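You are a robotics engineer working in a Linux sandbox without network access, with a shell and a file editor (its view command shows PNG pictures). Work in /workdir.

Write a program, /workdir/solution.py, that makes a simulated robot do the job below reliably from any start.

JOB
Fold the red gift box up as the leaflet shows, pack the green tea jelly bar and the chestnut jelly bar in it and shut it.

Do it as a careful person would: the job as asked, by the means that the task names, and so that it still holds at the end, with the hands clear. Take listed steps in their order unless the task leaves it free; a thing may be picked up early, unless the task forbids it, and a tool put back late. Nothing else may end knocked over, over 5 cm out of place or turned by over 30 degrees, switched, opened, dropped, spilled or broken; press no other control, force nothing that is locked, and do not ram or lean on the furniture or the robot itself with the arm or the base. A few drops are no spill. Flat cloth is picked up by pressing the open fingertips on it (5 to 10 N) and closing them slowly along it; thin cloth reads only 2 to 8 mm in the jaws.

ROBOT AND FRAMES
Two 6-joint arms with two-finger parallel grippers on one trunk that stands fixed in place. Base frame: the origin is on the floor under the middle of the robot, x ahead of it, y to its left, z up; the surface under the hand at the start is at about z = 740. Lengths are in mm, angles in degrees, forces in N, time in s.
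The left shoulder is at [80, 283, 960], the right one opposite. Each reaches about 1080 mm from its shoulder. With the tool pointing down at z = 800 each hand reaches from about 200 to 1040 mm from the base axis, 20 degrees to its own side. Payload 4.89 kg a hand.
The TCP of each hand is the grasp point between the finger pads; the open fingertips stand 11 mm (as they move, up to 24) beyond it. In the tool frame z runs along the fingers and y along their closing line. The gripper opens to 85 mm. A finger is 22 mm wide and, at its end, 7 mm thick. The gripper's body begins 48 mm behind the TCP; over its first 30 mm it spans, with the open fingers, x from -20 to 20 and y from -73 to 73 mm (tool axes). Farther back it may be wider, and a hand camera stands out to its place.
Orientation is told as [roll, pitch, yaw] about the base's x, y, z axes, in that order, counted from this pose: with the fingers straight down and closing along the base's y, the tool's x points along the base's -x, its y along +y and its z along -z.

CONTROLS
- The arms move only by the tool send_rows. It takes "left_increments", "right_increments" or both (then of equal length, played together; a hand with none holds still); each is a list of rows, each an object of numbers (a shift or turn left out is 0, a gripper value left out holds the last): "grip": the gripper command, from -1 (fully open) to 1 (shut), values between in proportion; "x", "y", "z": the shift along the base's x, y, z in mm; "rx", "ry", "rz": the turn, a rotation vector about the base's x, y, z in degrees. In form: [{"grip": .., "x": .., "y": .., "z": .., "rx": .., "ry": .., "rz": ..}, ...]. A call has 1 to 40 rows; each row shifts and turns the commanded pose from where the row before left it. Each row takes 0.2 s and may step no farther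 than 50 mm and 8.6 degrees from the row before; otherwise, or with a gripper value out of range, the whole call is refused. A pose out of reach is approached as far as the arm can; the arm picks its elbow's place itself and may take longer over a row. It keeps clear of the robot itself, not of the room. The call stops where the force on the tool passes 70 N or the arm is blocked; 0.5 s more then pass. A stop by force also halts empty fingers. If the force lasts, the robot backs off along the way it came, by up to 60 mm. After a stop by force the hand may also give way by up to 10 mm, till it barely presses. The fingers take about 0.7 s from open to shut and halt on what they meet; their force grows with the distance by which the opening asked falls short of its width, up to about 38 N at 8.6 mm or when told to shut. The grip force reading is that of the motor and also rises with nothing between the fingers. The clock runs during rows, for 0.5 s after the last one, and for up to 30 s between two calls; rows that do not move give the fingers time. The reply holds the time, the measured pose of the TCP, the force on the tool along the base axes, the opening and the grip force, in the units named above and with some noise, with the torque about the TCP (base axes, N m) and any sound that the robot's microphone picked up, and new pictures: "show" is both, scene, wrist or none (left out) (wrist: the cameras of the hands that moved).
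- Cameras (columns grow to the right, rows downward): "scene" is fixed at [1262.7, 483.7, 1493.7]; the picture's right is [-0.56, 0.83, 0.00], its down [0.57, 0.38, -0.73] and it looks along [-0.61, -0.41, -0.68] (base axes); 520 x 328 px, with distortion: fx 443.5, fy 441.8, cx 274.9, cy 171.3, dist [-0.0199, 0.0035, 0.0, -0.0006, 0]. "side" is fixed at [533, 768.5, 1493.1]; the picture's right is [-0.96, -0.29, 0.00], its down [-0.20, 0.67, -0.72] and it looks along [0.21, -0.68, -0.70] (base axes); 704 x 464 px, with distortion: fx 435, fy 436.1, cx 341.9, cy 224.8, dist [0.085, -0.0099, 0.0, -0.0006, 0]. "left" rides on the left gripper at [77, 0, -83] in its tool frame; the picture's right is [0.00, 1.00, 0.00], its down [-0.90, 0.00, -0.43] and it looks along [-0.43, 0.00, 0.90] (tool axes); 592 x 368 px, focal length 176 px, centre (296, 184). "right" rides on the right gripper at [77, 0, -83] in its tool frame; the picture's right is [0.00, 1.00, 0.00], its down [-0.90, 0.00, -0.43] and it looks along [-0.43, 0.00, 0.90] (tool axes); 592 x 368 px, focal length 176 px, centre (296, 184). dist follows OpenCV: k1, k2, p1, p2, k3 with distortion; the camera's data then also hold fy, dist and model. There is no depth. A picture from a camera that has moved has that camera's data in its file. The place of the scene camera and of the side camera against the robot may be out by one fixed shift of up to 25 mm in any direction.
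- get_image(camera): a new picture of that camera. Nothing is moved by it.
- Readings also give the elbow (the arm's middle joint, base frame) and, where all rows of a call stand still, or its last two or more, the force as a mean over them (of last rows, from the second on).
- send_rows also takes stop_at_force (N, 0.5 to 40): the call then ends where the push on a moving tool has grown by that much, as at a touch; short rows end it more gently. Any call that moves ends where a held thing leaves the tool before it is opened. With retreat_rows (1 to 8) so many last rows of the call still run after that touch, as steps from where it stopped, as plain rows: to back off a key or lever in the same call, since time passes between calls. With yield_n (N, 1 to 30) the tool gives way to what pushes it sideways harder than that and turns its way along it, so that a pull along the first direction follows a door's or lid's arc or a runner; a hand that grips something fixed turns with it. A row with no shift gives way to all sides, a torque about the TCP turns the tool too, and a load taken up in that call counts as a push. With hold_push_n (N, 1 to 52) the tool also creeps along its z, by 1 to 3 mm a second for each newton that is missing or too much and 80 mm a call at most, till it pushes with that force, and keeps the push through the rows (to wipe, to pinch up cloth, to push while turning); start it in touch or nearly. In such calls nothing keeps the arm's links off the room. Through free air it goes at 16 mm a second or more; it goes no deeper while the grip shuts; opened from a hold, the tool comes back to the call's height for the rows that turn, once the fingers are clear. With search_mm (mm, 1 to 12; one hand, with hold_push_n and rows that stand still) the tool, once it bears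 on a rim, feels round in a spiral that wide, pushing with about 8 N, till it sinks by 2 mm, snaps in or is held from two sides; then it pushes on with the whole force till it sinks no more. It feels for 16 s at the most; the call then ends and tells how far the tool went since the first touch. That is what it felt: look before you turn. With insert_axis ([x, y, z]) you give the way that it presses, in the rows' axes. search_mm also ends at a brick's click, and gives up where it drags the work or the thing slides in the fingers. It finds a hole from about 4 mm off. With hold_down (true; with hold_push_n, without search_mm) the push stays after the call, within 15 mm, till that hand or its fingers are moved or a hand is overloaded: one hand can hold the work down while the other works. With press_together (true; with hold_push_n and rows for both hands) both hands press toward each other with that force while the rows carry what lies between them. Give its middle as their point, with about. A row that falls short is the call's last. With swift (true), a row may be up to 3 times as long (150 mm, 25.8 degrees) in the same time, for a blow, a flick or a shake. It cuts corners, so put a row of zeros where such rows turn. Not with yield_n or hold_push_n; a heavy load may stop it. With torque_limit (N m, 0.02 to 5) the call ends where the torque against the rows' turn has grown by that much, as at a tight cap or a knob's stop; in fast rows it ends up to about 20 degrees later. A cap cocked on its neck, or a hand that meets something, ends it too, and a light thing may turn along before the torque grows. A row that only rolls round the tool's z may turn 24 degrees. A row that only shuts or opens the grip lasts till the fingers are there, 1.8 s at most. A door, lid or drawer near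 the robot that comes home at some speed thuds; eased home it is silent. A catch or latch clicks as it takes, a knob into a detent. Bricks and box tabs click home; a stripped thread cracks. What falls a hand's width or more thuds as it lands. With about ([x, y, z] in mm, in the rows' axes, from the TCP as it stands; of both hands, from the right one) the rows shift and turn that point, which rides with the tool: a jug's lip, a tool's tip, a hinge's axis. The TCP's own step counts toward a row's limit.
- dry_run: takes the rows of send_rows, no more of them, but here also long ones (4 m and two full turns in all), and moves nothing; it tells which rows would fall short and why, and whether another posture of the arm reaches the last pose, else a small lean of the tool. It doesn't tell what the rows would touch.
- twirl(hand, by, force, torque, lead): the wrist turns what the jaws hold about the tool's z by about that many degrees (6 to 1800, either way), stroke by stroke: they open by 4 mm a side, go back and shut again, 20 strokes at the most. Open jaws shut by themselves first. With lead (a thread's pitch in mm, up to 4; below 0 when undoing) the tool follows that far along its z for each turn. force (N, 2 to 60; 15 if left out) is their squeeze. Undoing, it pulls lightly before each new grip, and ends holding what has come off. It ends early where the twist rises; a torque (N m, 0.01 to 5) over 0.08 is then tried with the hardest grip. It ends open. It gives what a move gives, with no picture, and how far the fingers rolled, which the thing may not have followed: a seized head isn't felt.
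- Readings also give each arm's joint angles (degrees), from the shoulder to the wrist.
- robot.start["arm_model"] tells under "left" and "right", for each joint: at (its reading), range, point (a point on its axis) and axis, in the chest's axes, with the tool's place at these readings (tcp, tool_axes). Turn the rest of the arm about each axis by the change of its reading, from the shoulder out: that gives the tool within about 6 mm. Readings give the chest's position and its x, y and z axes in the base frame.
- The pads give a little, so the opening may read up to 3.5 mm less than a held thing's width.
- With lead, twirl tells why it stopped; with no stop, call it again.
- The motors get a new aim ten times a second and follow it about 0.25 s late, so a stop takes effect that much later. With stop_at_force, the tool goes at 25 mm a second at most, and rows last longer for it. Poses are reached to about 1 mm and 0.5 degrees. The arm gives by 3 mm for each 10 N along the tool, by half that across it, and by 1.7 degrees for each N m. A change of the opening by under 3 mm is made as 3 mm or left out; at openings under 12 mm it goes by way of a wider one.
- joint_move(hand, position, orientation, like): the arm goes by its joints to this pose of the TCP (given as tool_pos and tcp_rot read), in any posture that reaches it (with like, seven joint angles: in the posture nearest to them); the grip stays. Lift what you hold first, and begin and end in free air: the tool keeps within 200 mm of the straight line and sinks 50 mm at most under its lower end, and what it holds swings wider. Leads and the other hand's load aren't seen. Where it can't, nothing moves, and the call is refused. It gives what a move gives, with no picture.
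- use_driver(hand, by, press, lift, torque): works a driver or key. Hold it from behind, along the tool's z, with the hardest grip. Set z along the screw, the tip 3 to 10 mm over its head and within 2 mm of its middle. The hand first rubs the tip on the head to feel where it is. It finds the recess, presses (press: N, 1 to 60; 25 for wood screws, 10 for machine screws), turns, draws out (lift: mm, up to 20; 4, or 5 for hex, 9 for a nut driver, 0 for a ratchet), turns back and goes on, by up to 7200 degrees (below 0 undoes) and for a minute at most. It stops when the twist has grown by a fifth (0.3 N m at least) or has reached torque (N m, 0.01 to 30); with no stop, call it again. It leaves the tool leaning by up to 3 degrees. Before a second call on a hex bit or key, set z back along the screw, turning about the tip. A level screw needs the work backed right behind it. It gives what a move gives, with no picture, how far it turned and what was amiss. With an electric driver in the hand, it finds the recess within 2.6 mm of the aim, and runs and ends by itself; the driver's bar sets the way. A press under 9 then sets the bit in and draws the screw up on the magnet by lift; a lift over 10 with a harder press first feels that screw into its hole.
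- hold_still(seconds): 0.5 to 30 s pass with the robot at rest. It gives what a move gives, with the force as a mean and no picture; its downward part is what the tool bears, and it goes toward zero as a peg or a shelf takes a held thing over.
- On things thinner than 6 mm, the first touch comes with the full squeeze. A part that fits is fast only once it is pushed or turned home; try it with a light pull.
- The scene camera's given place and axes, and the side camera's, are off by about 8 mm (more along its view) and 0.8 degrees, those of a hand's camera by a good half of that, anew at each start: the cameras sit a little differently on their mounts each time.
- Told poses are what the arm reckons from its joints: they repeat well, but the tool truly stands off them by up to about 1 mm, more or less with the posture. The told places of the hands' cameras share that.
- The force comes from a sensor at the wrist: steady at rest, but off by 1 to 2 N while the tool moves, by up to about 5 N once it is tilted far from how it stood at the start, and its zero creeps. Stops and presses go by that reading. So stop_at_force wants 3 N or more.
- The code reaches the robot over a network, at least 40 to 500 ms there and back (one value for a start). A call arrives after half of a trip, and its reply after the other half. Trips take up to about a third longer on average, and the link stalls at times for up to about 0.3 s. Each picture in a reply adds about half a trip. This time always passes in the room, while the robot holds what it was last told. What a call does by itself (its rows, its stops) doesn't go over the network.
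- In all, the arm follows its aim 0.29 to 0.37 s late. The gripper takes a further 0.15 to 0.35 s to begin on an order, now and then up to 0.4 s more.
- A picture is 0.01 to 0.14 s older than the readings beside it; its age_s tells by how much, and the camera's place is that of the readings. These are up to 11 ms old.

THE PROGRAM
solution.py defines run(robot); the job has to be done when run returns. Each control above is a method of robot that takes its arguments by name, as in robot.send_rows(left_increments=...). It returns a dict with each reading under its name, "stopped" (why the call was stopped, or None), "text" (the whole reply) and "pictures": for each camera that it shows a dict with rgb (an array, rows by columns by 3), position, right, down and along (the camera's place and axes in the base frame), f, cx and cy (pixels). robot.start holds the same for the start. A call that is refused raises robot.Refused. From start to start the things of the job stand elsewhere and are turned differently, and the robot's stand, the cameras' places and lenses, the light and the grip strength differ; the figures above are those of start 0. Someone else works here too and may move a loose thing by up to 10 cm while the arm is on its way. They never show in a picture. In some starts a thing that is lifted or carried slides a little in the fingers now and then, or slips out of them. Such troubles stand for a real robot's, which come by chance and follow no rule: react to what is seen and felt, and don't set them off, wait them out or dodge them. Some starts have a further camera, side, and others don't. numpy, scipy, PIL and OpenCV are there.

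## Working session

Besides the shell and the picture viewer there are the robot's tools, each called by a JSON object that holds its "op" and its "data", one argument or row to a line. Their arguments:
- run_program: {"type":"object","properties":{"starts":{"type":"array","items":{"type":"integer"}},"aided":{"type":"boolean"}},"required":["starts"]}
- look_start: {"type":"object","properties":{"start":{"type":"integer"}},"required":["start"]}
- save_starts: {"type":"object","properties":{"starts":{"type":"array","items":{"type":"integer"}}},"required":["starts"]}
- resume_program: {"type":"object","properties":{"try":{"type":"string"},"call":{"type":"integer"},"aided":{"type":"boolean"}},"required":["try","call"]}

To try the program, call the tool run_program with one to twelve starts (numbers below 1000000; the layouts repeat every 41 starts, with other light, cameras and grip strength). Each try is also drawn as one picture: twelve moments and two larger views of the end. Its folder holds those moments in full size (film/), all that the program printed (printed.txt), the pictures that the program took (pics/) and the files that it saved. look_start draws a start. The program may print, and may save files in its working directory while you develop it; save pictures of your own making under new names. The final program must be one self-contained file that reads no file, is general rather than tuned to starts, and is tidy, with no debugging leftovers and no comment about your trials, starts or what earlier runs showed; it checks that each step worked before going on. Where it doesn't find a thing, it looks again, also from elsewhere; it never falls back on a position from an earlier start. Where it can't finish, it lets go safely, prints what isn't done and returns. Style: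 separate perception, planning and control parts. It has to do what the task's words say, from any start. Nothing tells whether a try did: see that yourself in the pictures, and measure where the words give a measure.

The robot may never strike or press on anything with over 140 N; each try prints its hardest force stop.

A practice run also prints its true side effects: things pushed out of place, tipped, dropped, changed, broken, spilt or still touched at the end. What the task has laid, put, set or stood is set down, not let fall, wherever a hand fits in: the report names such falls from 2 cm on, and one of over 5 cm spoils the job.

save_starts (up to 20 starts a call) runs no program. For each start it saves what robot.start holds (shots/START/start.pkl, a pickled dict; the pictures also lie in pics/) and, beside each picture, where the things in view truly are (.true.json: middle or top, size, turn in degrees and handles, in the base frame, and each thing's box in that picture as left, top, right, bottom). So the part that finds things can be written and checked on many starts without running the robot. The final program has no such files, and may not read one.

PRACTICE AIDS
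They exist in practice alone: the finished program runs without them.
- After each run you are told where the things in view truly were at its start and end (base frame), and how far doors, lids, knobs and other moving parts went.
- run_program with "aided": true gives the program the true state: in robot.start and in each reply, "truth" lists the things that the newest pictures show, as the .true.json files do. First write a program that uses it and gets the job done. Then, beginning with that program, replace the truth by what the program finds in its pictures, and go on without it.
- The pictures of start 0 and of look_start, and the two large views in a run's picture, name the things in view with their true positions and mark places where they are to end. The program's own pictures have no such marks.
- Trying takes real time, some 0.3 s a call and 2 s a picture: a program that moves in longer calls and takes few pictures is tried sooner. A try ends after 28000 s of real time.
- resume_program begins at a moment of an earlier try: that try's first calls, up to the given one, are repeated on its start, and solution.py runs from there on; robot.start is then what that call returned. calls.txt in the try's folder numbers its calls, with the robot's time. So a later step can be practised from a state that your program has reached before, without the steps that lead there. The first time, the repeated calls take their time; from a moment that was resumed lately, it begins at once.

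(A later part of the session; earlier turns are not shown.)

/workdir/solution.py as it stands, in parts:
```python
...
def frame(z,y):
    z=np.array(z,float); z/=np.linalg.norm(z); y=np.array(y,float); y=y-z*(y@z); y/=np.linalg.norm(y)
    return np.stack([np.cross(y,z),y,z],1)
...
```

View /workdir/dev/m1.png

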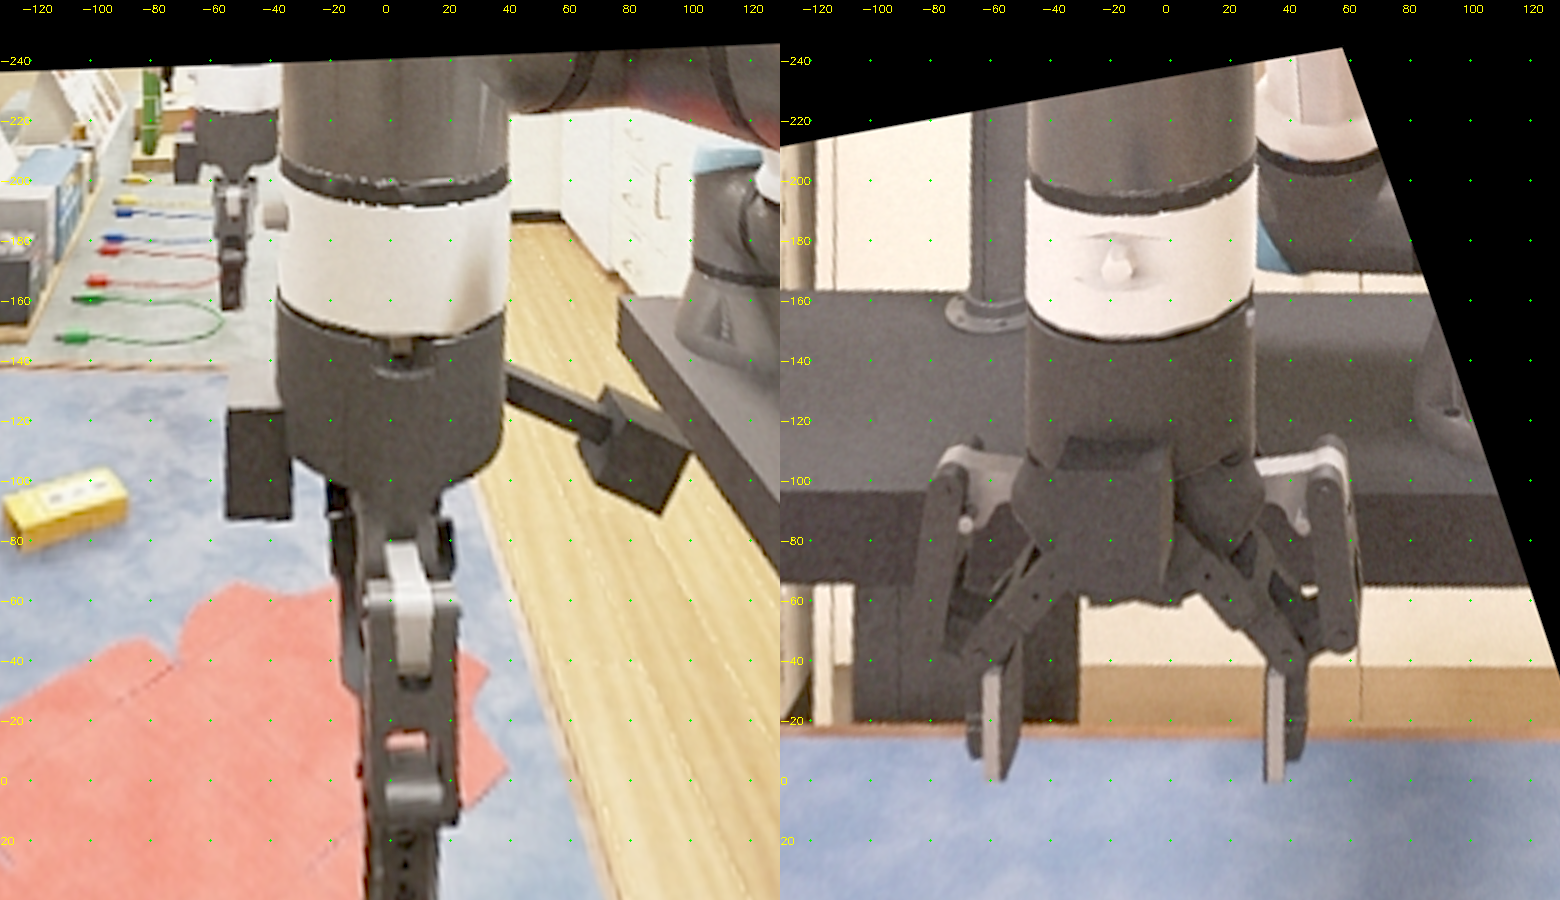

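```bash
cd /workdir; mkdir -p src; cat > src/10_base.py <<'E'
import cv2
import numpy as np
from scipy import ndimage, optimize
from scipy.spatial.transform import Rotation

HAND = {-1: "left", 1: "right"}         # by side: the sign of x in the box frame
DOWN = np.diag([-1.0, 1.0, -1.0])       # tool axes at roll = pitch = yaw = 0


class Failed(Exception):
    """A step did not work and cannot be put right."""


def vec(*values):
    return np.array(values, float)


def sin(degrees):
    return np.sin(np.radians(degrees))


def cos(degrees):
    return np.cos(np.radians(degrees))


def wrap(degrees):
    return (degrees + 180.0) % 360.0 - 180.0


def turn(axis, degrees):
    """Rotation matrix about 'x', 'y' or 'z'."""
    return Rotation.from_euler(axis, degrees, degrees=True).as_matrix()


class Frame:
    """A level frame: origin in base coordinates and yaw."""

    def __init__(self, origin, yaw):
        self.origin, self.yaw = np.array(origin, float), float(yaw)
        self.axes = turn("z", yaw)

    def to_base(self, points):
        return np.asarray(points, float) @ self.axes.T + self.origin

    def from_base(self, points):
        return (np.asarray(points, float) - self.origin) @ self.axes

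    def pose(self, point, axes, tool_point):
        """The TCP pose that puts tool_point at point; point and axes in this frame."""
        axes = self.axes @ axes
        return self.to_base(point) - axes @ np.asarray(tool_point, float), axes


def tip_length(gap):
    """How far the fingertips stand beyond the TCP at an opening."""
    return np.sqrt(57.5 ** 2 - (gap / 2 - 5.7) ** 2) - 33.2


def grip_for(gap):
    return float(np.clip(1 - gap / 42.5, -1, 1))
E
cat > src/50_hands.py <<'E'


class Hands:
    """Turns poses into rows and keeps track of what the arms were told."""

    def __init__(self, robot):
        self.robot, self.reply = robot, robot.start
        self.aim = {hand: self.pose(hand) for hand in HAND.values()}
        self.holding = None

    def pose(self, hand):
        tilt = Rotation.from_euler("xyz", self.reply[hand + "_tcp_rot"], degrees=True)
        return vec(*self.reply[hand + "_tool_pos"]), tilt.as_matrix() @ DOWN

    def force(self, hand):
        return vec(*self.reply[hand + "_wrist_force"])

    def gap(self, hand):
        return self.reply[hand + "_finger_gap"]

    def _rows(self, hand, path, step, turn_step):
        """Rows along a path of (position, axes) or (position, axes, opening)."""
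        (here, axes), rows = self.aim[hand], []
        for there, new_axes, *gap in path:
            twist = Rotation.from_matrix(new_axes @ axes.T).as_rotvec(degrees=True)
            count = int(max(1, np.ceil(np.linalg.norm(there - here) / step - 1e-6),
                            np.ceil(np.linalg.norm(twist) / turn_step - 1e-6)))
            values = np.concatenate([there - here, twist]) / count
            row = dict(zip(("x", "y", "z", "rx", "ry", "rz"), map(float, values)))
            if gap:
                row["grip"] = grip_for(gap[0])
            rows += [row] * count
            here, axes = there, new_axes
        self.aim[hand] = (here, axes)
        return rows

    def move_both(self, paths, step=45.0, turn_step=8.4, rest=0, **options):
        """Plays a path for each hand named; tells why the motion stopped, if it did."""
        rows = {hand: self._rows(hand, path, step, turn_step) for hand, path in paths.items()}
        count = max(map(len, rows.values())) + rest
        for hand in rows:
            rows[hand] += [{"x": 0.0}] * (count - len(rows[hand]))
        for first in range(0, count, 40):
            batch = {hand + "_increments": part[first:first + 40] for hand, part in rows.items()}
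            self.reply = self.robot.send_rows(**batch, **options)
            if self.reply["stopped"] or "hold_push_n" in options:
                for hand in paths:
                    self.aim[hand] = self.pose(hand)
                return self.reply["stopped"]
        return None

    def move(self, hand, path, **options):
        return self.move_both({hand: path}, **options)

    def shift(self, hand, by, **options):
        here, axes = self.aim[hand]
        return self.move(hand, [(here + by, axes)], **options)

    def touch(self, hand, by, force=3.0):
        """Moves slowly till the hand meets something; tells whether it did."""
        axes = self.aim[hand][1]
        met = self.shift(hand, by, step=2.0, stop_at_force=force)
        self.aim[hand] = (self.aim[hand][0], axes)
        return bool(met)

    def press(self, hand, newtons):
        """Presses straight down and keeps pressing while the other hand works."""
        self.move(hand, [], rest=5, hold_push_n=newtons, hold_down=True, insert_axis=[0, 0, -1])
E
cat > dev/dbg.py <<'E'


# ---- development only
import pickle
np.set_printoptions(suppress=True,precision=1,linewidth=200)
SH={'left front ear':'LF','right front ear':'RF','left back ear':'LB','right back ear':'RB','left side':'LS','right side':'RS','front wall':'FW','wall top':'WT','inner wall':'IW','back wall':'BW','lid':'LID','lid flap':'FL','left lid wing':'LW','right lid wing':'RW'}
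TRUTH={}
LOG=open('log.txt','w')
def take(r):
    t=r.get('truth') or []
    if isinstance(t,dict): t=t.get('things',[])
    for x in t: TRUTH[x['name']]=x
    return t
def true_frame():
    b=TRUTH['red gift box']
    yaw=b['yaw']
    return Frame([b['centre'][0],b['centre'][1],740.0],yaw)
NPIC=[0]
def show(h,tag,*cams,only=None):
    seen={}
    for c in cams or ('side',):
        r=h.robot.get_image(camera=c)
        for x in take(r): seen[x['name']]=x
        NPIC[0]+=1
        pickle.dump((r['pictures'][c],tag,list(seen.values()),{k:h.pose(k)+(h.gap(k),) for k in HAND.values()}),open(f'p{NPIC[0]:02d}_{tag}_{c}.pkl','wb'))
    b=seen.get('red gift box',{})
    ang={SH[n[13:]]:x['now'] for n,x in seen.items() if 'now' in x and n[13:] in SH}
    print(tag,' '.join(f"{k}={ang[k]:.0f}" for k in SH.values() if k in ang and abs(ang[k])>0.9 and (not only or k in only.split())),b.get('centre'),b.get('yaw'),b.get('tilt') or '')
class Spy:
    def __init__(s,robot): s.r=robot; s.start=robot.start; s.Refused=robot.Refused; s.n=0; take(robot.start)
    def __getattr__(s,name):
        f=getattr(s.r,name)
        def call(**kw):
            r=f(**kw); s.n+=1
            if name=='send_rows':
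                line=f"{s.n} t={r['clock']}"
                for h in ('left','right'):
                    if h+'_increments' in kw: line+=f" {h[0]}[{len(kw[h+'_increments'])}] {r[h+'_tool_pos']} F{r[h+'_wrist_force']} g{r[h+'_finger_gap']}"
                    else: line+=f" ({h[0]} F{r[h+'_wrist_force']})"
                extra=[l for l in r['text'].split('\n') if not l.startswith(('left','right','clock','chest'))]
                LOG.write(line+' '+' | '.join(extra)[:260]+'\n'); LOG.flush()
                for l in extra:
                    if 'as much as was asked' not in l and l.strip() and not l.startswith('truth'): print('  !',s.n,l[:200])
            else: LOG.write(f"{s.n} {name} {kw if len(str(kw))<80 else ''}\n")
            return r
        return call
E
cat > src/70_tray.py <<'E'


TIP = vec(0, 0, tip_length(0))          # middle of the shut fingertips, tool frame
LEAD = vec(-11, 0, TIP[2])              # their edge on the side away from the camera


def outward(side, lean=0.0):
    """Tool axes, box frame: fingers down, camera and lean toward one side of the box."""
    return turn("y", side * lean) @ turn("z", 0 if side < 0 else 180) @ DOWN


class Folder:
    def __init__(self, hands, box):
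        self.hands, self.box = hands, box

    def hold(self, side, x, y, lean=20, gap=24, newtons=16):
        hand, axes, tip = HAND[side], outward(side, lean), vec(0, 0, tip_length(gap))
        self.hands.move(hand, [self.box.pose((x, y, z), axes, tip) + (gap,) for z in (110, 12)])
        if not self.hands.touch(hand, vec(0, 0, -14), 4):
            raise Failed("no touch")
        self.hands.press(hand, newtons)

    def let_go(self, side, x=230, y=0):
        hand = HAND[side]
        here, axes = self.hands.pose(hand)
        self.hands.aim[hand] = (here, axes)
        self.hands.move(hand, [(here + (0, 0, 110), axes),
                               self.box.pose((side * x, y, 130), outward(side), TIP)])

    def flick(self, hand, axes, edge, push, arc):
        """edge: point; push: unit direction; arc(angle): shift of the edge point."""
        hands, box = self.hands, self.box
        at = lambda p: box.pose(p, axes, LEAD)
        start = edge - 5 * push
        hands.move(hand, [at(start + (0, 0, z)) + (0,) for z in (100, 6)], rest=1)
        if not hands.touch(hand, vec(0, 0, -12), 3):
            raise Failed("no table")
        z = box.from_base(hands.pose(hand)[0] + hands.pose(hand)[1] @ LEAD)[2]
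        hands.aim[hand] = (hands.aim[hand][0] + (0, 0, 0), hands.aim[hand][1])
        if not hands.touch(hand, box.axes @ (12 * push) + (0, 0, -0.3), 5):
            raise Failed("no edge")
        met = box.from_base(hands.pose(hand)[0] + hands.pose(hand)[1] @ LEAD)
        print('flick', z.round(1), met - edge, hands.force(hand))
        met = edge + push * ((met - edge) @ push) + (0, 0, z)
        hands.move(hand, [at(met + 1.5 * push)] * 2 + [at(met + 1.7 * push + arc(a)) for a in (2, 5, 9, 14, 19, 24, 28)], rest=1)
        print('   top', hands.force(hand))
        hands.move(hand, [at(met - 8 * push + arc(28)), at(met - 8 * push + (0, 0, 1))])
        return met

    def raise_panel(self, hand, axes, edge, push, depth, peak):
        hands, box = self.hands, self.box
        at = lambda p: box.pose(p, axes, LEAD)
        up = vec(0, 0, 1)
        arc = lambda a, r=depth: depth * push + r * (-cos(a) * push + sin(a) * up)
        met = self.flick(hand, axes, edge, push, arc)
        path = [met + 1.8 * push + (0, 0, 0.8)] * 2
        path += [met + arc(a, depth - 2.0) - 5 * up for a in (8, 12, 17, 23, 30, 37, 45)]
        path += [met + arc(60, depth - 8) - 3 * up, met + arc(75, depth - 11)]
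        path += [met + arc(a, depth - 8) + up for a in np.arange(90, peak, 15)] + [met + arc(peak, depth - 7) + up] * 3
        path += [met + arc(a, depth - 7) + 2 * up for a in np.arange(peak - 20, 80, -20)] + [met + arc(80, depth - 7) + 20 * up - 20 * push]
        hands.move(hand, [at(p) for p in path])

    def fold_side(self, side, peak=152):
        self.raise_panel(HAND[side], outward(side), vec(side * 143, 0, 0), vec(-side, 0, 0), 52, peak)

    def fold_ear(self, side, end, peak=165):
        """end: -1 front, 1 back."""
        def spot(angle, z):
            along, normal = vec(-side * sin(angle), end * cos(angle), 0), vec(side * cos(angle), end * sin(angle), 0)
            reach = 11 * abs(normal[0]) + 13 * abs(normal[1]) + 0.75
            return self.box.pose(vec(side * 91, end * 62.25, z) + 34 * along + reach * normal, outward(side, 0), TIP)
        first = [self.box.pose((side * 150, end * 95, z), outward(side), TIP) for z in (85, 28)]
        sweep = [spot(a, 28) for a in list(range(-15, peak, 15)) + [peak] * 2 + [peak - 25, peak - 50]]
        self.hands.move(HAND[side], first + sweep + [spot(peak - 55, 85)])

    def lift_front(self, side):
        hand, axes = HAND[side], outward(side)
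        arc = lambda a: 43 * vec(0, 1 - cos(a), sin(a))
        self.flick(hand, axes, vec(side * 91, -107.5, 0), vec(-side, 0, 0), arc)
E
cat > dev/build.sh <<'E'
#!/bin/bash
cd /workdir; cat src/*.py dev/dbg.py - > solution.py; python3 -m py_compile solution.py
E
chmod +x dev/build.sh; dev/build.sh <<'E'
def run(robot):
    h=Hands(Spy(robot)); box=Frame([569,-59,740],-91.8); f=Folder(h,box)
    for s in (-1,1):
        h.move(HAND[s],[box.pose((s*230,0,130),outward(s),TIP)+(0,)])
        f.hold(-s,-s*38,18)
        f.fold_side(s); show(h,'side')
        f.fold_ear(s,1); show(h,'earb')
        f.fold_ear(s,-1); show(h,'earf')
        if s<0: f.let_go(-s)
    f.lift_front(1); show(h,'front','side','scene')
E
```

```text
(no output)
```

{"op": "run_program", "data": {
  "starts": [8],
  "aided": true
}}

```text
start 8: the program ran to its end; ended at 82 s after 38 calls; force stops 0; side effects: gift box is still touched; picture: runs/011_start8/film.png
truly, at the start (base frame, mm): red gift box middle [569.0, -59.0, 741.0], turned -92.0 degrees; green tea jelly bar middle [668.0, 280.0, 751.0], turned -47.0 degrees; red gift box inside top [570.0, -59.0, 742.0], turned -92.0 degrees; chestnut jelly bar middle [671.0, -312.0, 751.0], turned 141.0 degrees; red gift box right back ear middle [655.0, -179.0, 741.0], turned to 0.0 degrees (shut 90.0, open 0.0); red gift box right side middle [565.0, -176.0, 741.0], turned to -0.0 degrees (shut 90.0, open 0.0); red gift box left side middle [572.0, 58.0, 741.0], turned to -0.0 degrees (shut 90.0, open 0.0); red gift box left back ear middle [662.0, 55.0, 741.0], turned to 0.0 degrees (shut 90.0, open 0.0); red gift box right lid wing middle [746.0, -172.0, 741.0], turned to 0.0 degrees (shut 90.0, open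 0.0); red gift box left front ear middle [481.0, 60.0, 741.0], turned to -0.0 degrees (shut 90.0, open 0.0); red gift box right front ear middle [474.0, -173.0, 741.0], turned to -0.0 degrees (shut 90.0, open 0.0); red gift box left lid wing middle [753.0, 42.0, 741.0], turned to 0.0 degrees (shut 90.0, open 0.0); red gift box back wall middle [659.0, -62.0, 741.0], turned to -0.0 degrees (shut 90.0, open 0.0); red gift box lid middle [746.0, -65.0, 741.0], turned to 0.0 degrees (shut 90.0, open 0.0); red gift box front wall middle [478.0, -57.0, 741.0], turned to -0.0 degrees (shut 90.0, open 0.0); red gift box wall top middle [450.0, -56.0, 741.0], turned to -0.0 degrees (shut 90.0, open 0.0)
truly, at the end (base frame, mm): red gift box middle [552.0, -26.0, 741.0], turned -90.0 degrees; green tea jelly bar middle [668.0, 280.0, 751.0], turned -47.0 degrees; red gift box inside top [553.0, -26.0, 742.0], turned -90.0 degrees; chestnut jelly bar middle [671.0, -312.0, 751.0], turned 141.0 degrees; red gift box right front ear middle [460.0, -124.0, 766.0], turned to -0.5 degrees (shut 90.0, open 0.0); red gift box back wall middle [643.0, -27.0, 741.0], turned to 0.1 degrees (shut 90.0, open 0.0); red gift box right side middle [551.0, -124.0, 766.0], turned to 73.2 degrees (shut 90.0, open 0.0); red gift box left side middle [553.0, 91.0, 741.0], turned to 1.0 degrees (shut 90.0, open 0.0); red gift box left back ear middle [643.0, 90.0, 741.0], turned to 0.2 degrees (shut 90.0, open 0.0); red gift box right back ear middle [641.0, -123.0, 766.0], turned to 4.1 degrees (shut 90.0, open 0.0); red gift box front wall middle [461.0, -25.0, 741.0], turned to 0.6 degrees (shut 90.0, open 0.0); red gift box lid middle [730.0, -27.0, 741.0], turned to -0.1 degrees (shut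 90.0, open 0.0); red gift box wall top middle [433.0, -25.0, 742.0], turned to -0.3 degrees (shut 90.0, open 0.0); red gift box inner wall middle [405.0, -25.0, 742.0], turned to 1.3 degrees (shut 90.0, open 0.0); red gift box left front ear middle [462.0, 92.0, 742.0], turned to 1.1 degrees (shut 90.0, open 0.0); red gift box left lid wing middle [734.0, 80.0, 741.0], turned to 1.1 degrees (shut 90.0, open 0.0)
truly, parts that move: red gift box right back ear turns from 90 (shut) to 0 (open) degrees: 0 at the start, -5.1 to 6.5 on the way, 4.1 at the end; red gift box right side turns from 90 (shut) to 0 (open) degrees: -0 at the start, -0 to 73.4 on the way, 73.2 at the end; red gift box left side turns from 90 (shut) to 0 (open) degrees: -0 at the start, -0 to 1.3 on the way, 1 at the end; red gift box left back ear turns from 90 (shut) to 0 (open) degrees: 0 at the start, 0 to 0.2 on the way, 0.2 at the end; red gift box right lid wing turns from 90 (shut) to 0 (open) degrees: 0 at the start, 0 to 0.8 on the way, 0.8 at the end; red gift box left front ear turns from 90 (shut) to 0 (open) degrees: -0 at the start, -0 to 1.2 on the way, 1.1 at the end; red gift box right front ear turns from 90 (shut) to 0 (open) degrees: -0 at the start, -5.4 to -0 on the way, -0.5 at the end; red gift box left lid wing turns from 90 (shut) to 0 (open) degrees: 0 at the start, 0 to 1.1 on the way, 1.1 at the end
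flick 0.1 [0.9 0.2 0.2] [0.3 0.5 0.2]
   top [ 0.2  0.4 -0.3]
side LS=1 [569.0, -60.0, 741.0] -92.0 
earb LS=1 [569.0, -60.0, 741.0] -92.0 
earf LS=1 [569.0, -60.0, 741.0] -92.0 
flick -0.1 [ 0.1 -1.2 -0. ] [-0.2 -0.8 -0.4]
   top [-0.2 -0.1  0. ]
side RF=-5 RB=-5 LS=1 RS=73 [570.0, -58.0, 741.0] -91.0 
earb LF=1 RF=-5 RB=6 RS=73 LW=1 [549.0, -26.0, 741.0] -90.0 
earf LF=1 RB=4 LS=1 RS=73 IW=1 LW=1 [552.0, -25.0, 741.0] -90.0 
flick -0.3 [ 0.5 -0.1  0.1] [-0.2 -0.2 -0.2]
   top [-0.2 -0.1 -0.3]
front LF=1 RB=4 LS=1 RS=73 IW=1 LW=1 [552.0, -26.0, 741.0] -90.0
```

```bash
cd /workdir; ls; ls src dev runs; cat src/10_base.py src/50_hands.py src/70_tray.py dev/dbg.py dev/build.sh
```

```text
__pycache__
dev
pics
runs
shots
solution.py
src
start0
dev:
build.sh
common.py
dbg.py
geo.py
handview.py
lib0.py
m1.png
m2.png
mosaic.py

runs:
003_start0
004_start8
005_start8
006_start8
007_start8
008_start8
009_start8
010_start8
011_start8

src:
10_base.py
50_hands.py
70_tray.py
import cv2
import numpy as np
from scipy import ndimage, optimize
from scipy.spatial.transform import Rotation

HAND = {-1: "left", 1: "right"}         # by side: the sign of x in the box frame
DOWN = np.diag([-1.0, 1.0, -1.0])       # tool axes at roll = pitch = yaw = 0


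class Failed(Exception):
    """A step did not work and cannot be put right."""


def vec(*values):
    return np.array(values, float)


def sin(degrees):
    return np.sin(np.radians(degrees))


def cos(degrees):
    return np.cos(np.radians(degrees))


def wrap(degrees):
    return (degrees + 180.0) % 360.0 - 180.0


def turn(axis, degrees):
    """Rotation matrix about 'x', 'y' or 'z'."""
    return Rotation.from_euler(axis, degrees, degrees=True).as_matrix()


class Frame:
    """A level frame: origin in base coordinates and yaw."""

    def __init__(self, origin, yaw):
        self.origin, self.yaw = np.array(origin, float), float(yaw)
        self.axes = turn("z", yaw)

    def to_base(self, points):
        return np.asarray(points, float) @ self.axes.T + self.origin

    def from_base(self, points):
        return (np.asarray(points, float) - self.origin) @ self.axes

    def pose(self, point, axes, tool_point):
        """The TCP pose that puts tool_point at point; point and axes in this frame."""
        axes = self.axes @ axes
        return self.to_base(point) - axes @ np.asarray(tool_point, float), axes


def tip_length(gap):
    """How far the fingertips stand beyond the TCP at an opening."""
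    return np.sqrt(57.5 ** 2 - (gap / 2 - 5.7) ** 2) - 33.2


def grip_for(gap):
    return float(np.clip(1 - gap / 42.5, -1, 1))


class Hands:
    """Turns poses into rows and keeps track of what the arms were told."""

    def __init__(self, robot):
        self.robot, self.reply = robot, robot.start
        self.aim = {hand: self.pose(hand) for hand in HAND.values()}
        self.holding = None

    def pose(self, hand):
        tilt = Rotation.from_euler("xyz", self.reply[hand + "_tcp_rot"], degrees=True)
        return vec(*self.reply[hand + "_tool_pos"]), tilt.as_matrix() @ DOWN

    def force(self, hand):
        return vec(*self.reply[hand + "_wrist_force"])

    def gap(self, hand):
        return self.reply[hand + "_finger_gap"]

    def _rows(self, hand, path, step, turn_step):
        """Rows along a path of (position, axes) or (position, axes, opening)."""
        (here, axes), rows = self.aim[hand], []
        for there, new_axes, *gap in path:
            twist = Rotation.from_matrix(new_axes @ axes.T).as_rotvec(degrees=True)
            count = int(max(1, np.ceil(np.linalg.norm(there - here) / step - 1e-6),
                            np.ceil(np.linalg.norm(twist) / turn_step - 1e-6)))
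            values = np.concatenate([there - here, twist]) / count
            row = dict(zip(("x", "y", "z", "rx", "ry", "rz"), map(float, values)))
            if gap:
                row["grip"] = grip_for(gap[0])
            rows += [row] * count
            here, axes = there, new_axes
        self.aim[hand] = (here, axes)
        return rows

    def move_both(self, paths, step=45.0, turn_step=8.4, rest=0, **options):
        """Plays a path for each hand named; tells why the motion stopped, if it did."""
        rows = {hand: self._rows(hand, path, step, turn_step) for hand, path in paths.items()}
        count = max(map(len, rows.values())) + rest
        for hand in rows:
            rows[hand] += [{"x": 0.0}] * (count - len(rows[hand]))
        for first in range(0, count, 40):
            batch = {hand + "_increments": part[first:first + 40] for hand, part in rows.items()}
            self.reply = self.robot.send_rows(**batch, **options)
            if self.reply["stopped"] or "hold_push_n" in options:
                for hand in paths:
                    self.aim[hand] = self.pose(hand)
                return self.reply["stopped"]
        return None

    def move(self, hand, path, **options):
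        return self.move_both({hand: path}, **options)

    def shift(self, hand, by, **options):
        here, axes = self.aim[hand]
        return self.move(hand, [(here + by, axes)], **options)

    def touch(self, hand, by, force=3.0):
        """Moves slowly till the hand meets something; tells whether it did."""
        axes = self.aim[hand][1]
        met = self.shift(hand, by, step=2.0, stop_at_force=force)
        self.aim[hand] = (self.aim[hand][0], axes)
        return bool(met)

    def press(self, hand, newtons):
        """Presses straight down and keeps pressing while the other hand works."""
        self.move(hand, [], rest=5, hold_push_n=newtons, hold_down=True, insert_axis=[0, 0, -1])


TIP = vec(0, 0, tip_length(0))          # middle of the shut fingertips, tool frame
LEAD = vec(-11, 0, TIP[2])              # their edge on the side away from the camera


def outward(side, lean=0.0):
    """Tool axes, box frame: fingers down, camera and lean toward one side of the box."""
    return turn("y", side * lean) @ turn("z", 0 if side < 0 else 180) @ DOWN


class Folder:
    def __init__(self, hands, box):
        self.hands, self.box = hands, box

    def hold(self, side, x, y, lean=20, gap=24, newtons=16):
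        hand, axes, tip = HAND[side], outward(side, lean), vec(0, 0, tip_length(gap))
        self.hands.move(hand, [self.box.pose((x, y, z), axes, tip) + (gap,) for z in (110, 12)])
        if not self.hands.touch(hand, vec(0, 0, -14), 4):
            raise Failed("no touch")
        self.hands.press(hand, newtons)

    def let_go(self, side, x=230, y=0):
        hand = HAND[side]
        here, axes = self.hands.pose(hand)
        self.hands.aim[hand] = (here, axes)
        self.hands.move(hand, [(here + (0, 0, 110), axes),
                               self.box.pose((side * x, y, 130), outward(side), TIP)])

    def flick(self, hand, axes, edge, push, arc):
        """edge: point; push: unit direction; arc(angle): shift of the edge point."""
        hands, box = self.hands, self.box
        at = lambda p: box.pose(p, axes, LEAD)
        start = edge - 5 * push
        hands.move(hand, [at(start + (0, 0, z)) + (0,) for z in (100, 6)], rest=1)
        if not hands.touch(hand, vec(0, 0, -12), 3):
            raise Failed("no table")
        z = box.from_base(hands.pose(hand)[0] + hands.pose(hand)[1] @ LEAD)[2]
        hands.aim[hand] = (hands.aim[hand][0] + (0, 0, 0), hands.aim[hand][1])
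        if not hands.touch(hand, box.axes @ (12 * push) + (0, 0, -0.3), 5):
            raise Failed("no edge")
        met = box.from_base(hands.pose(hand)[0] + hands.pose(hand)[1] @ LEAD)
        print('flick', z.round(1), met - edge, hands.force(hand))
        met = edge + push * ((met - edge) @ push) + (0, 0, z)
        hands.move(hand, [at(met + 1.5 * push)] * 2 + [at(met + 1.7 * push + arc(a)) for a in (2, 5, 9, 14, 19, 24, 28)], rest=1)
        print('   top', hands.force(hand))
        hands.move(hand, [at(met - 8 * push + arc(28)), at(met - 8 * push + (0, 0, 1))])
        return met

    def raise_panel(self, hand, axes, edge, push, depth, peak):
        hands, box = self.hands, self.box
        at = lambda p: box.pose(p, axes, LEAD)
        up = vec(0, 0, 1)
        arc = lambda a, r=depth: depth * push + r * (-cos(a) * push + sin(a) * up)
        met = self.flick(hand, axes, edge, push, arc)
        path = [met + 1.8 * push + (0, 0, 0.8)] * 2
        path += [met + arc(a, depth - 2.0) - 5 * up for a in (8, 12, 17, 23, 30, 37, 45)]
        path += [met + arc(60, depth - 8) - 3 * up, met + arc(75, depth - 11)]
        path += [met + arc(a, depth - 8) + up for a in np.arange(90, peak, 15)] + [met + arc(peak, depth - 7) + up] * 3
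        path += [met + arc(a, depth - 7) + 2 * up for a in np.arange(peak - 20, 80, -20)] + [met + arc(80, depth - 7) + 20 * up - 20 * push]
        hands.move(hand, [at(p) for p in path])

    def fold_side(self, side, peak=152):
        self.raise_panel(HAND[side], outward(side), vec(side * 143, 0, 0), vec(-side, 0, 0), 52, peak)

    def fold_ear(self, side, end, peak=165):
        """end: -1 front, 1 back."""
        def spot(angle, z):
            along, normal = vec(-side * sin(angle), end * cos(angle), 0), vec(side * cos(angle), end * sin(angle), 0)
            reach = 11 * abs(normal[0]) + 13 * abs(normal[1]) + 0.75
            return self.box.pose(vec(side * 91, end * 62.25, z) + 34 * along + reach * normal, outward(side, 0), TIP)
        first = [self.box.pose((side * 150, end * 95, z), outward(side), TIP) for z in (85, 28)]
        sweep = [spot(a, 28) for a in list(range(-15, peak, 15)) + [peak] * 2 + [peak - 25, peak - 50]]
        self.hands.move(HAND[side], first + sweep + [spot(peak - 55, 85)])

    def lift_front(self, side):
        hand, axes = HAND[side], outward(side)
        arc = lambda a: 43 * vec(0, 1 - cos(a), sin(a))
        self.flick(hand, axes, vec(side * 91, -107.5, 0), vec(-side, 0, 0), arc)


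# ---- development only
import pickle
np.set_printoptions(suppress=True,precision=1,linewidth=200)
SH={'left front ear':'LF','right front ear':'RF','left back ear':'LB','right back ear':'RB','left side':'LS','right side':'RS','front wall':'FW','wall top':'WT','inner wall':'IW','back wall':'BW','lid':'LID','lid flap':'FL','left lid wing':'LW','right lid wing':'RW'}
TRUTH={}
LOG=open('log.txt','w')
def take(r):
    t=r.get('truth') or []
    if isinstance(t,dict): t=t.get('things',[])
    for x in t: TRUTH[x['name']]=x
    return t
def true_frame():
    b=TRUTH['red gift box']
    yaw=b['yaw']
    return Frame([b['centre'][0],b['centre'][1],740.0],yaw)
NPIC=[0]
def show(h,tag,*cams,only=None):
    seen={}
    for c in cams or ('side',):
        r=h.robot.get_image(camera=c)
        for x in take(r): seen[x['name']]=x
        NPIC[0]+=1
        pickle.dump((r['pictures'][c],tag,list(seen.values()),{k:h.pose(k)+(h.gap(k),) for k in HAND.values()}),open(f'p{NPIC[0]:02d}_{tag}_{c}.pkl','wb'))
    b=seen.get('red gift box',{})
    ang={SH[n[13:]]:x['now'] for n,x in seen.items() if 'now' in x and n[13:] in SH}
    print(tag,' '.join(f"{k}={ang[k]:.0f}" for k in SH.values() if k in ang and abs(ang[k])>0.9 and (not only or k in only.split())),b.get('centre'),b.get('yaw'),b.get('tilt') or '')
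class Spy:
    def __init__(s,robot): s.r=robot; s.start=robot.start; s.Refused=robot.Refused; s.n=0; take(robot.start)
    def __getattr__(s,name):
        f=getattr(s.r,name)
        def call(**kw):
            r=f(**kw); s.n+=1
            if name=='send_rows':
                line=f"{s.n} t={r['clock']}"
                for h in ('left','right'):
                    if h+'_increments' in kw: line+=f" {h[0]}[{len(kw[h+'_increments'])}] {r[h+'_tool_pos']} F{r[h+'_wrist_force']} g{r[h+'_finger_gap']}"
                    else: line+=f" ({h[0]} F{r[h+'_wrist_force']})"
                extra=[l for l in r['text'].split('\n') if not l.startswith(('left','right','clock','chest'))]
                LOG.write(line+' '+' | '.join(extra)[:260]+'\n'); LOG.flush()
                for l in extra:
                    if 'as much as was asked' not in l and l.strip() and not l.startswith('truth'): print('  !',s.n,l[:200])
            else: LOG.write(f"{s.n} {name} {kw if len(str(kw))<80 else ''}\n")
            return r
        return call
#!/bin/bash
cd /workdir; cat src/*.py dev/dbg.py - > solution.py; python3 -m py_compile solution.py
```

```bash
cd /workdir; ls runs/011_start8; cat runs/011_start8/log.txt | cut -c1-260 | head -120; tail -40 solution.py
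```

```text
calls.txt
film
film.png
log.txt
p01_side_side.pkl
p02_earb_side.pkl
p03_earf_side.pkl
p04_side_side.pkl
p05_earb_side.pkl
p06_earf_side.pkl
p07_front_side.pkl
p08_front_scene.pkl
pics
printed.txt
solution.py
1 t=3.1 l[11] [576.9, 170.9, 895.0] F[0.2, 0.3, -0.2] g0.0 (r F[0.1, 0.0, 0.2]) 
2 t=6.7 (l F[0.0, 0.4, 0.5]) r[14] [585.1, -105.2, 775.0] F[-0.4, 0.0, 0.2] g23.9 
3 t=8.5 (l F[0.0, 0.5, 0.6]) r[7] [585.5, -105.3, 768.0] F[-0.2, 0.0, 0.8] g23.9 stopped in row 6 (right hand): the force on the tool changed by as much as was asked; the commanded pose now lies on the row's line, as far along as the tool got
4 t=10.3 (l F[-0.3, 0.2, 0.2]) r[5] [585.6, -105.2, 767.4] F[-1.5, -1.1, 15.0] g24.4 
5 t=12.3 l[6] [573.8, 99.4, 770.6] F[-0.5, -0.3, 0.4] g0.0 (r F[-1.8, -1.0, 14.9]) 
6 t=14.1 l[6] [573.5, 99.4, 764.1] F[-0.2, 0.4, 0.5] g0.0 (r F[-1.7, -1.4, 14.9]) stopped in row 6 (left hand): the force on the tool changed by as much as was asked; the commanded pose now lies on the row's line, as far along as the tool got
7 t=15.9 l[7] [574.1, 94.1, 764.2] F[0.3, 0.5, 0.2] g0.0 (r F[-1.8, -1.9, 15.2]) stopped in row 6 (left hand): the force on the tool changed by as much as was asked; the commanded pose now lies on the row's line, as far along as the tool got
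8 t=18.7 l[10] [573.6, 86.5, 788.1] F[0.2, 0.4, -0.3] g0.0 (r F[-2.0, -1.8, 15.1]) 
9 t=19.9 l[2] [573.7, 102.5, 764.9] F[-0.2, -0.1, 0.4] g0.0 (r F[-1.6, -1.2, 16.6]) 
10 t=25.4 l[23] [572.4, 70.4, 827.6] F[-0.4, -0.1, -0.3] g0.0 (r F[-1.6, -1.6, 16.8]) 
11 get_image {'camera': 'side'}
12 t=31.0 l[23] [636.8, -7.4, 848.8] F[-0.6, 0.4, -0.2] g0.0 (r F[-1.7, -1.0, 16.6]) 
13 get_image {'camera': 'side'}
14 t=37.0 l[25] [504.2, -3.3, 848.1] F[-0.7, 0.4, -0.3] g0.0 (r F[-1.4, -1.2, 16.6]) 
15 get_image {'camera': 'side'}
16 t=39.5 (l F[0.0, 0.0, -0.3]) r[8] [560.9, -289.1, 887.6] F[0.0, -0.1, -0.2] g23.9 
17 t=40.9 (l F[0.2, -0.1, -0.4]) r[1] [560.9, -289.1, 887.4] F[-0.6, -0.1, -0.2] g0.0 
18 t=43.0 l[6] [588.8, -13.1, 773.9] F[0.4, -0.4, 0.8] g23.9 (r F[0.0, 0.0, -0.9]) 
19 t=44.8 l[7] [588.5, -12.8, 768.1] F[0.2, -1.1, 1.2] g23.9 (r F[-0.3, 0.1, -0.5]) stopped in row 6 (left hand): the force on the tool changed by as much as was asked; the commanded pose now lies on the row's line, as far along as the tool got
20 t=46.6 l[5] [589.0, -13.1, 767.7] F[-3.4, 0.7, 15.4] g25.2 (r F[-0.3, 0.4, -0.2]) 
21 t=48.6 (l F[-3.9, 0.7, 16.2]) r[6] [563.1, -218.3, 763.9] F[-0.2, -0.3, 0.4] g0.0 
22 t=49.8 (l F[-3.8, 1.3, 15.9]) r[6] [562.7, -218.3, 763.9] F[0.0, 0.0, 0.6] g0.0 stopped in row 3 (right hand): the force on the tool changed by as much as was asked; the commanded pose now lies on the row's line, as far along as the tool got
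23 t=51.6 (l F[-3.3, 1.3, 15.5]) r[7] [562.9, -213.0, 764.0] F[-0.2, -0.8, -0.4] g0.0 stopped in row 6 (right hand): the force on the tool changed by as much as was asked; the commanded pose now lies on the row's line, as far along as the tool got
24 t=54.4 (l F[-2.6, 1.7, 16.0]) r[10] [564.1, -205.4, 787.8] F[-0.2, -0.1, 0.0] g0.0 
25 t=55.6 (l F[-2.8, 1.7, 15.7]) r[2] [563.6, -220.7, 764.8] F[-0.5, 0.1, -0.1] g0.0 
26 t=61.0 (l F[0.0, 5.1, 15.4]) r[23] [564.6, -189.1, 827.3] F[-0.3, 0.0, -0.3] g0.0 
27 get_image {'camera': 'side'}
28 t=66.6 (l F[-2.7, 6.4, 16.4]) r[23] [633.5, -114.2, 848.1] F[-0.2, 0.1, 0.2] g0.0 
29 get_image {'camera': 'side'}
30 t=72.6 (l F[0.6, 5.4, 16.6]) r[25] [501.1, -110.1, 848.3] F[0.2, 0.2, -0.1] g0.0 
31 get_image {'camera': 'side'}
32 t=74.8 (l F[0.5, 4.0, 16.2]) r[6] [457.9, -162.6, 769.6] F[0.2, 0.0, 0.2] g0.0 
33 t=76.5 (l F[0.3, 4.1, 16.8]) r[6] [457.2, -162.6, 763.7] F[-0.3, -0.2, 0.3] g0.0 stopped in row 5 (right hand): the force on the tool changed by as much as was asked; the commanded pose now lies on the row's line, as far along as the tool got
34 t=78.1 (l F[0.0, 4.2, 16.8]) r[7] [458.2, -158.1, 764.1] F[-0.2, -0.2, -0.2] g0.0 stopped in row 5 (right hand): the force on the tool changed by as much as was asked; the commanded pose now lies on the row's line, as far along as the tool got
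35 t=80.9 (l F[0.7, 4.1, 16.4]) r[10] [463.5, -156.6, 783.9] F[-0.2, -0.1, -0.3] g0.0 
36 t=82.1 (l F[0.5, 3.8, 16.0]) r[2] [457.9, -166.1, 765.0] F[-0.2, 0.2, 0.0] g0.0 
37 get_image {'camera': 'side'}
38 get_image {'camera': 'scene'}
    return Frame([b['centre'][0],b['centre'][1],740.0],yaw)
NPIC=[0]
def show(h,tag,*cams,only=None):
    seen={}
    for c in cams or ('side',):
        r=h.robot.get_image(camera=c)
        for x in take(r): seen[x['name']]=x
        NPIC[0]+=1
        pickle.dump((r['pictures'][c],tag,list(seen.values()),{k:h.pose(k)+(h.gap(k),) for k in HAND.values()}),open(f'p{NPIC[0]:02d}_{tag}_{c}.pkl','wb'))
    b=seen.get('red gift box',{})
    ang={SH[n[13:]]:x['now'] for n,x in seen.items() if 'now' in x and n[13:] in SH}
    print(tag,' '.join(f"{k}={ang[k]:.0f}" for k in SH.values() if k in ang and abs(ang[k])>0.9 and (not only or k in only.split())),b.get('centre'),b.get('yaw'),b.get('tilt') or '')
class Spy:
    def __init__(s,robot): s.r=robot; s.start=robot.start; s.Refused=robot.Refused; s.n=0; take(robot.start)
    def __getattr__(s,name):
        f=getattr(s.r,name)
        def call(**kw):
            r=f(**kw); s.n+=1
            if name=='send_rows':
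                line=f"{s.n} t={r['clock']}"
                for h in ('left','right'):
                    if h+'_increments' in kw: line+=f" {h[0]}[{len(kw[h+'_increments'])}] {r[h+'_tool_pos']} F{r[h+'_wrist_force']} g{r[h+'_finger_gap']}"
                    else: line+=f" ({h[0]} F{r[h+'_wrist_force']})"
                extra=[l for l in r['text'].split('\n') if not l.startswith(('left','right','clock','chest'))]
                LOG.write(line+' '+' | '.join(extra)[:260]+'\n'); LOG.flush()
                for l in extra:
                    if 'as much as was asked' not in l and l.strip() and not l.startswith('truth'): print('  !',s.n,l[:200])
            else: LOG.write(f"{s.n} {name} {kw if len(str(kw))<80 else ''}\n")
            return r
        return call
def run(robot):
    h=Hands(Spy(robot)); box=Frame([569,-59,740],-91.8); f=Folder(h,box)
    for s in (-1,1):
        h.move(HAND[s],[box.pose((s*230,0,130),outward(s),TIP)+(0,)])
        f.hold(-s,-s*38,18)
        f.fold_side(s); show(h,'side')
        f.fold_ear(s,1); show(h,'earb')
        f.fold_ear(s,-1); show(h,'earf')
        if s<0: f.let_go(-s)
    f.lift_front(1); show(h,'front','side','scene')
```

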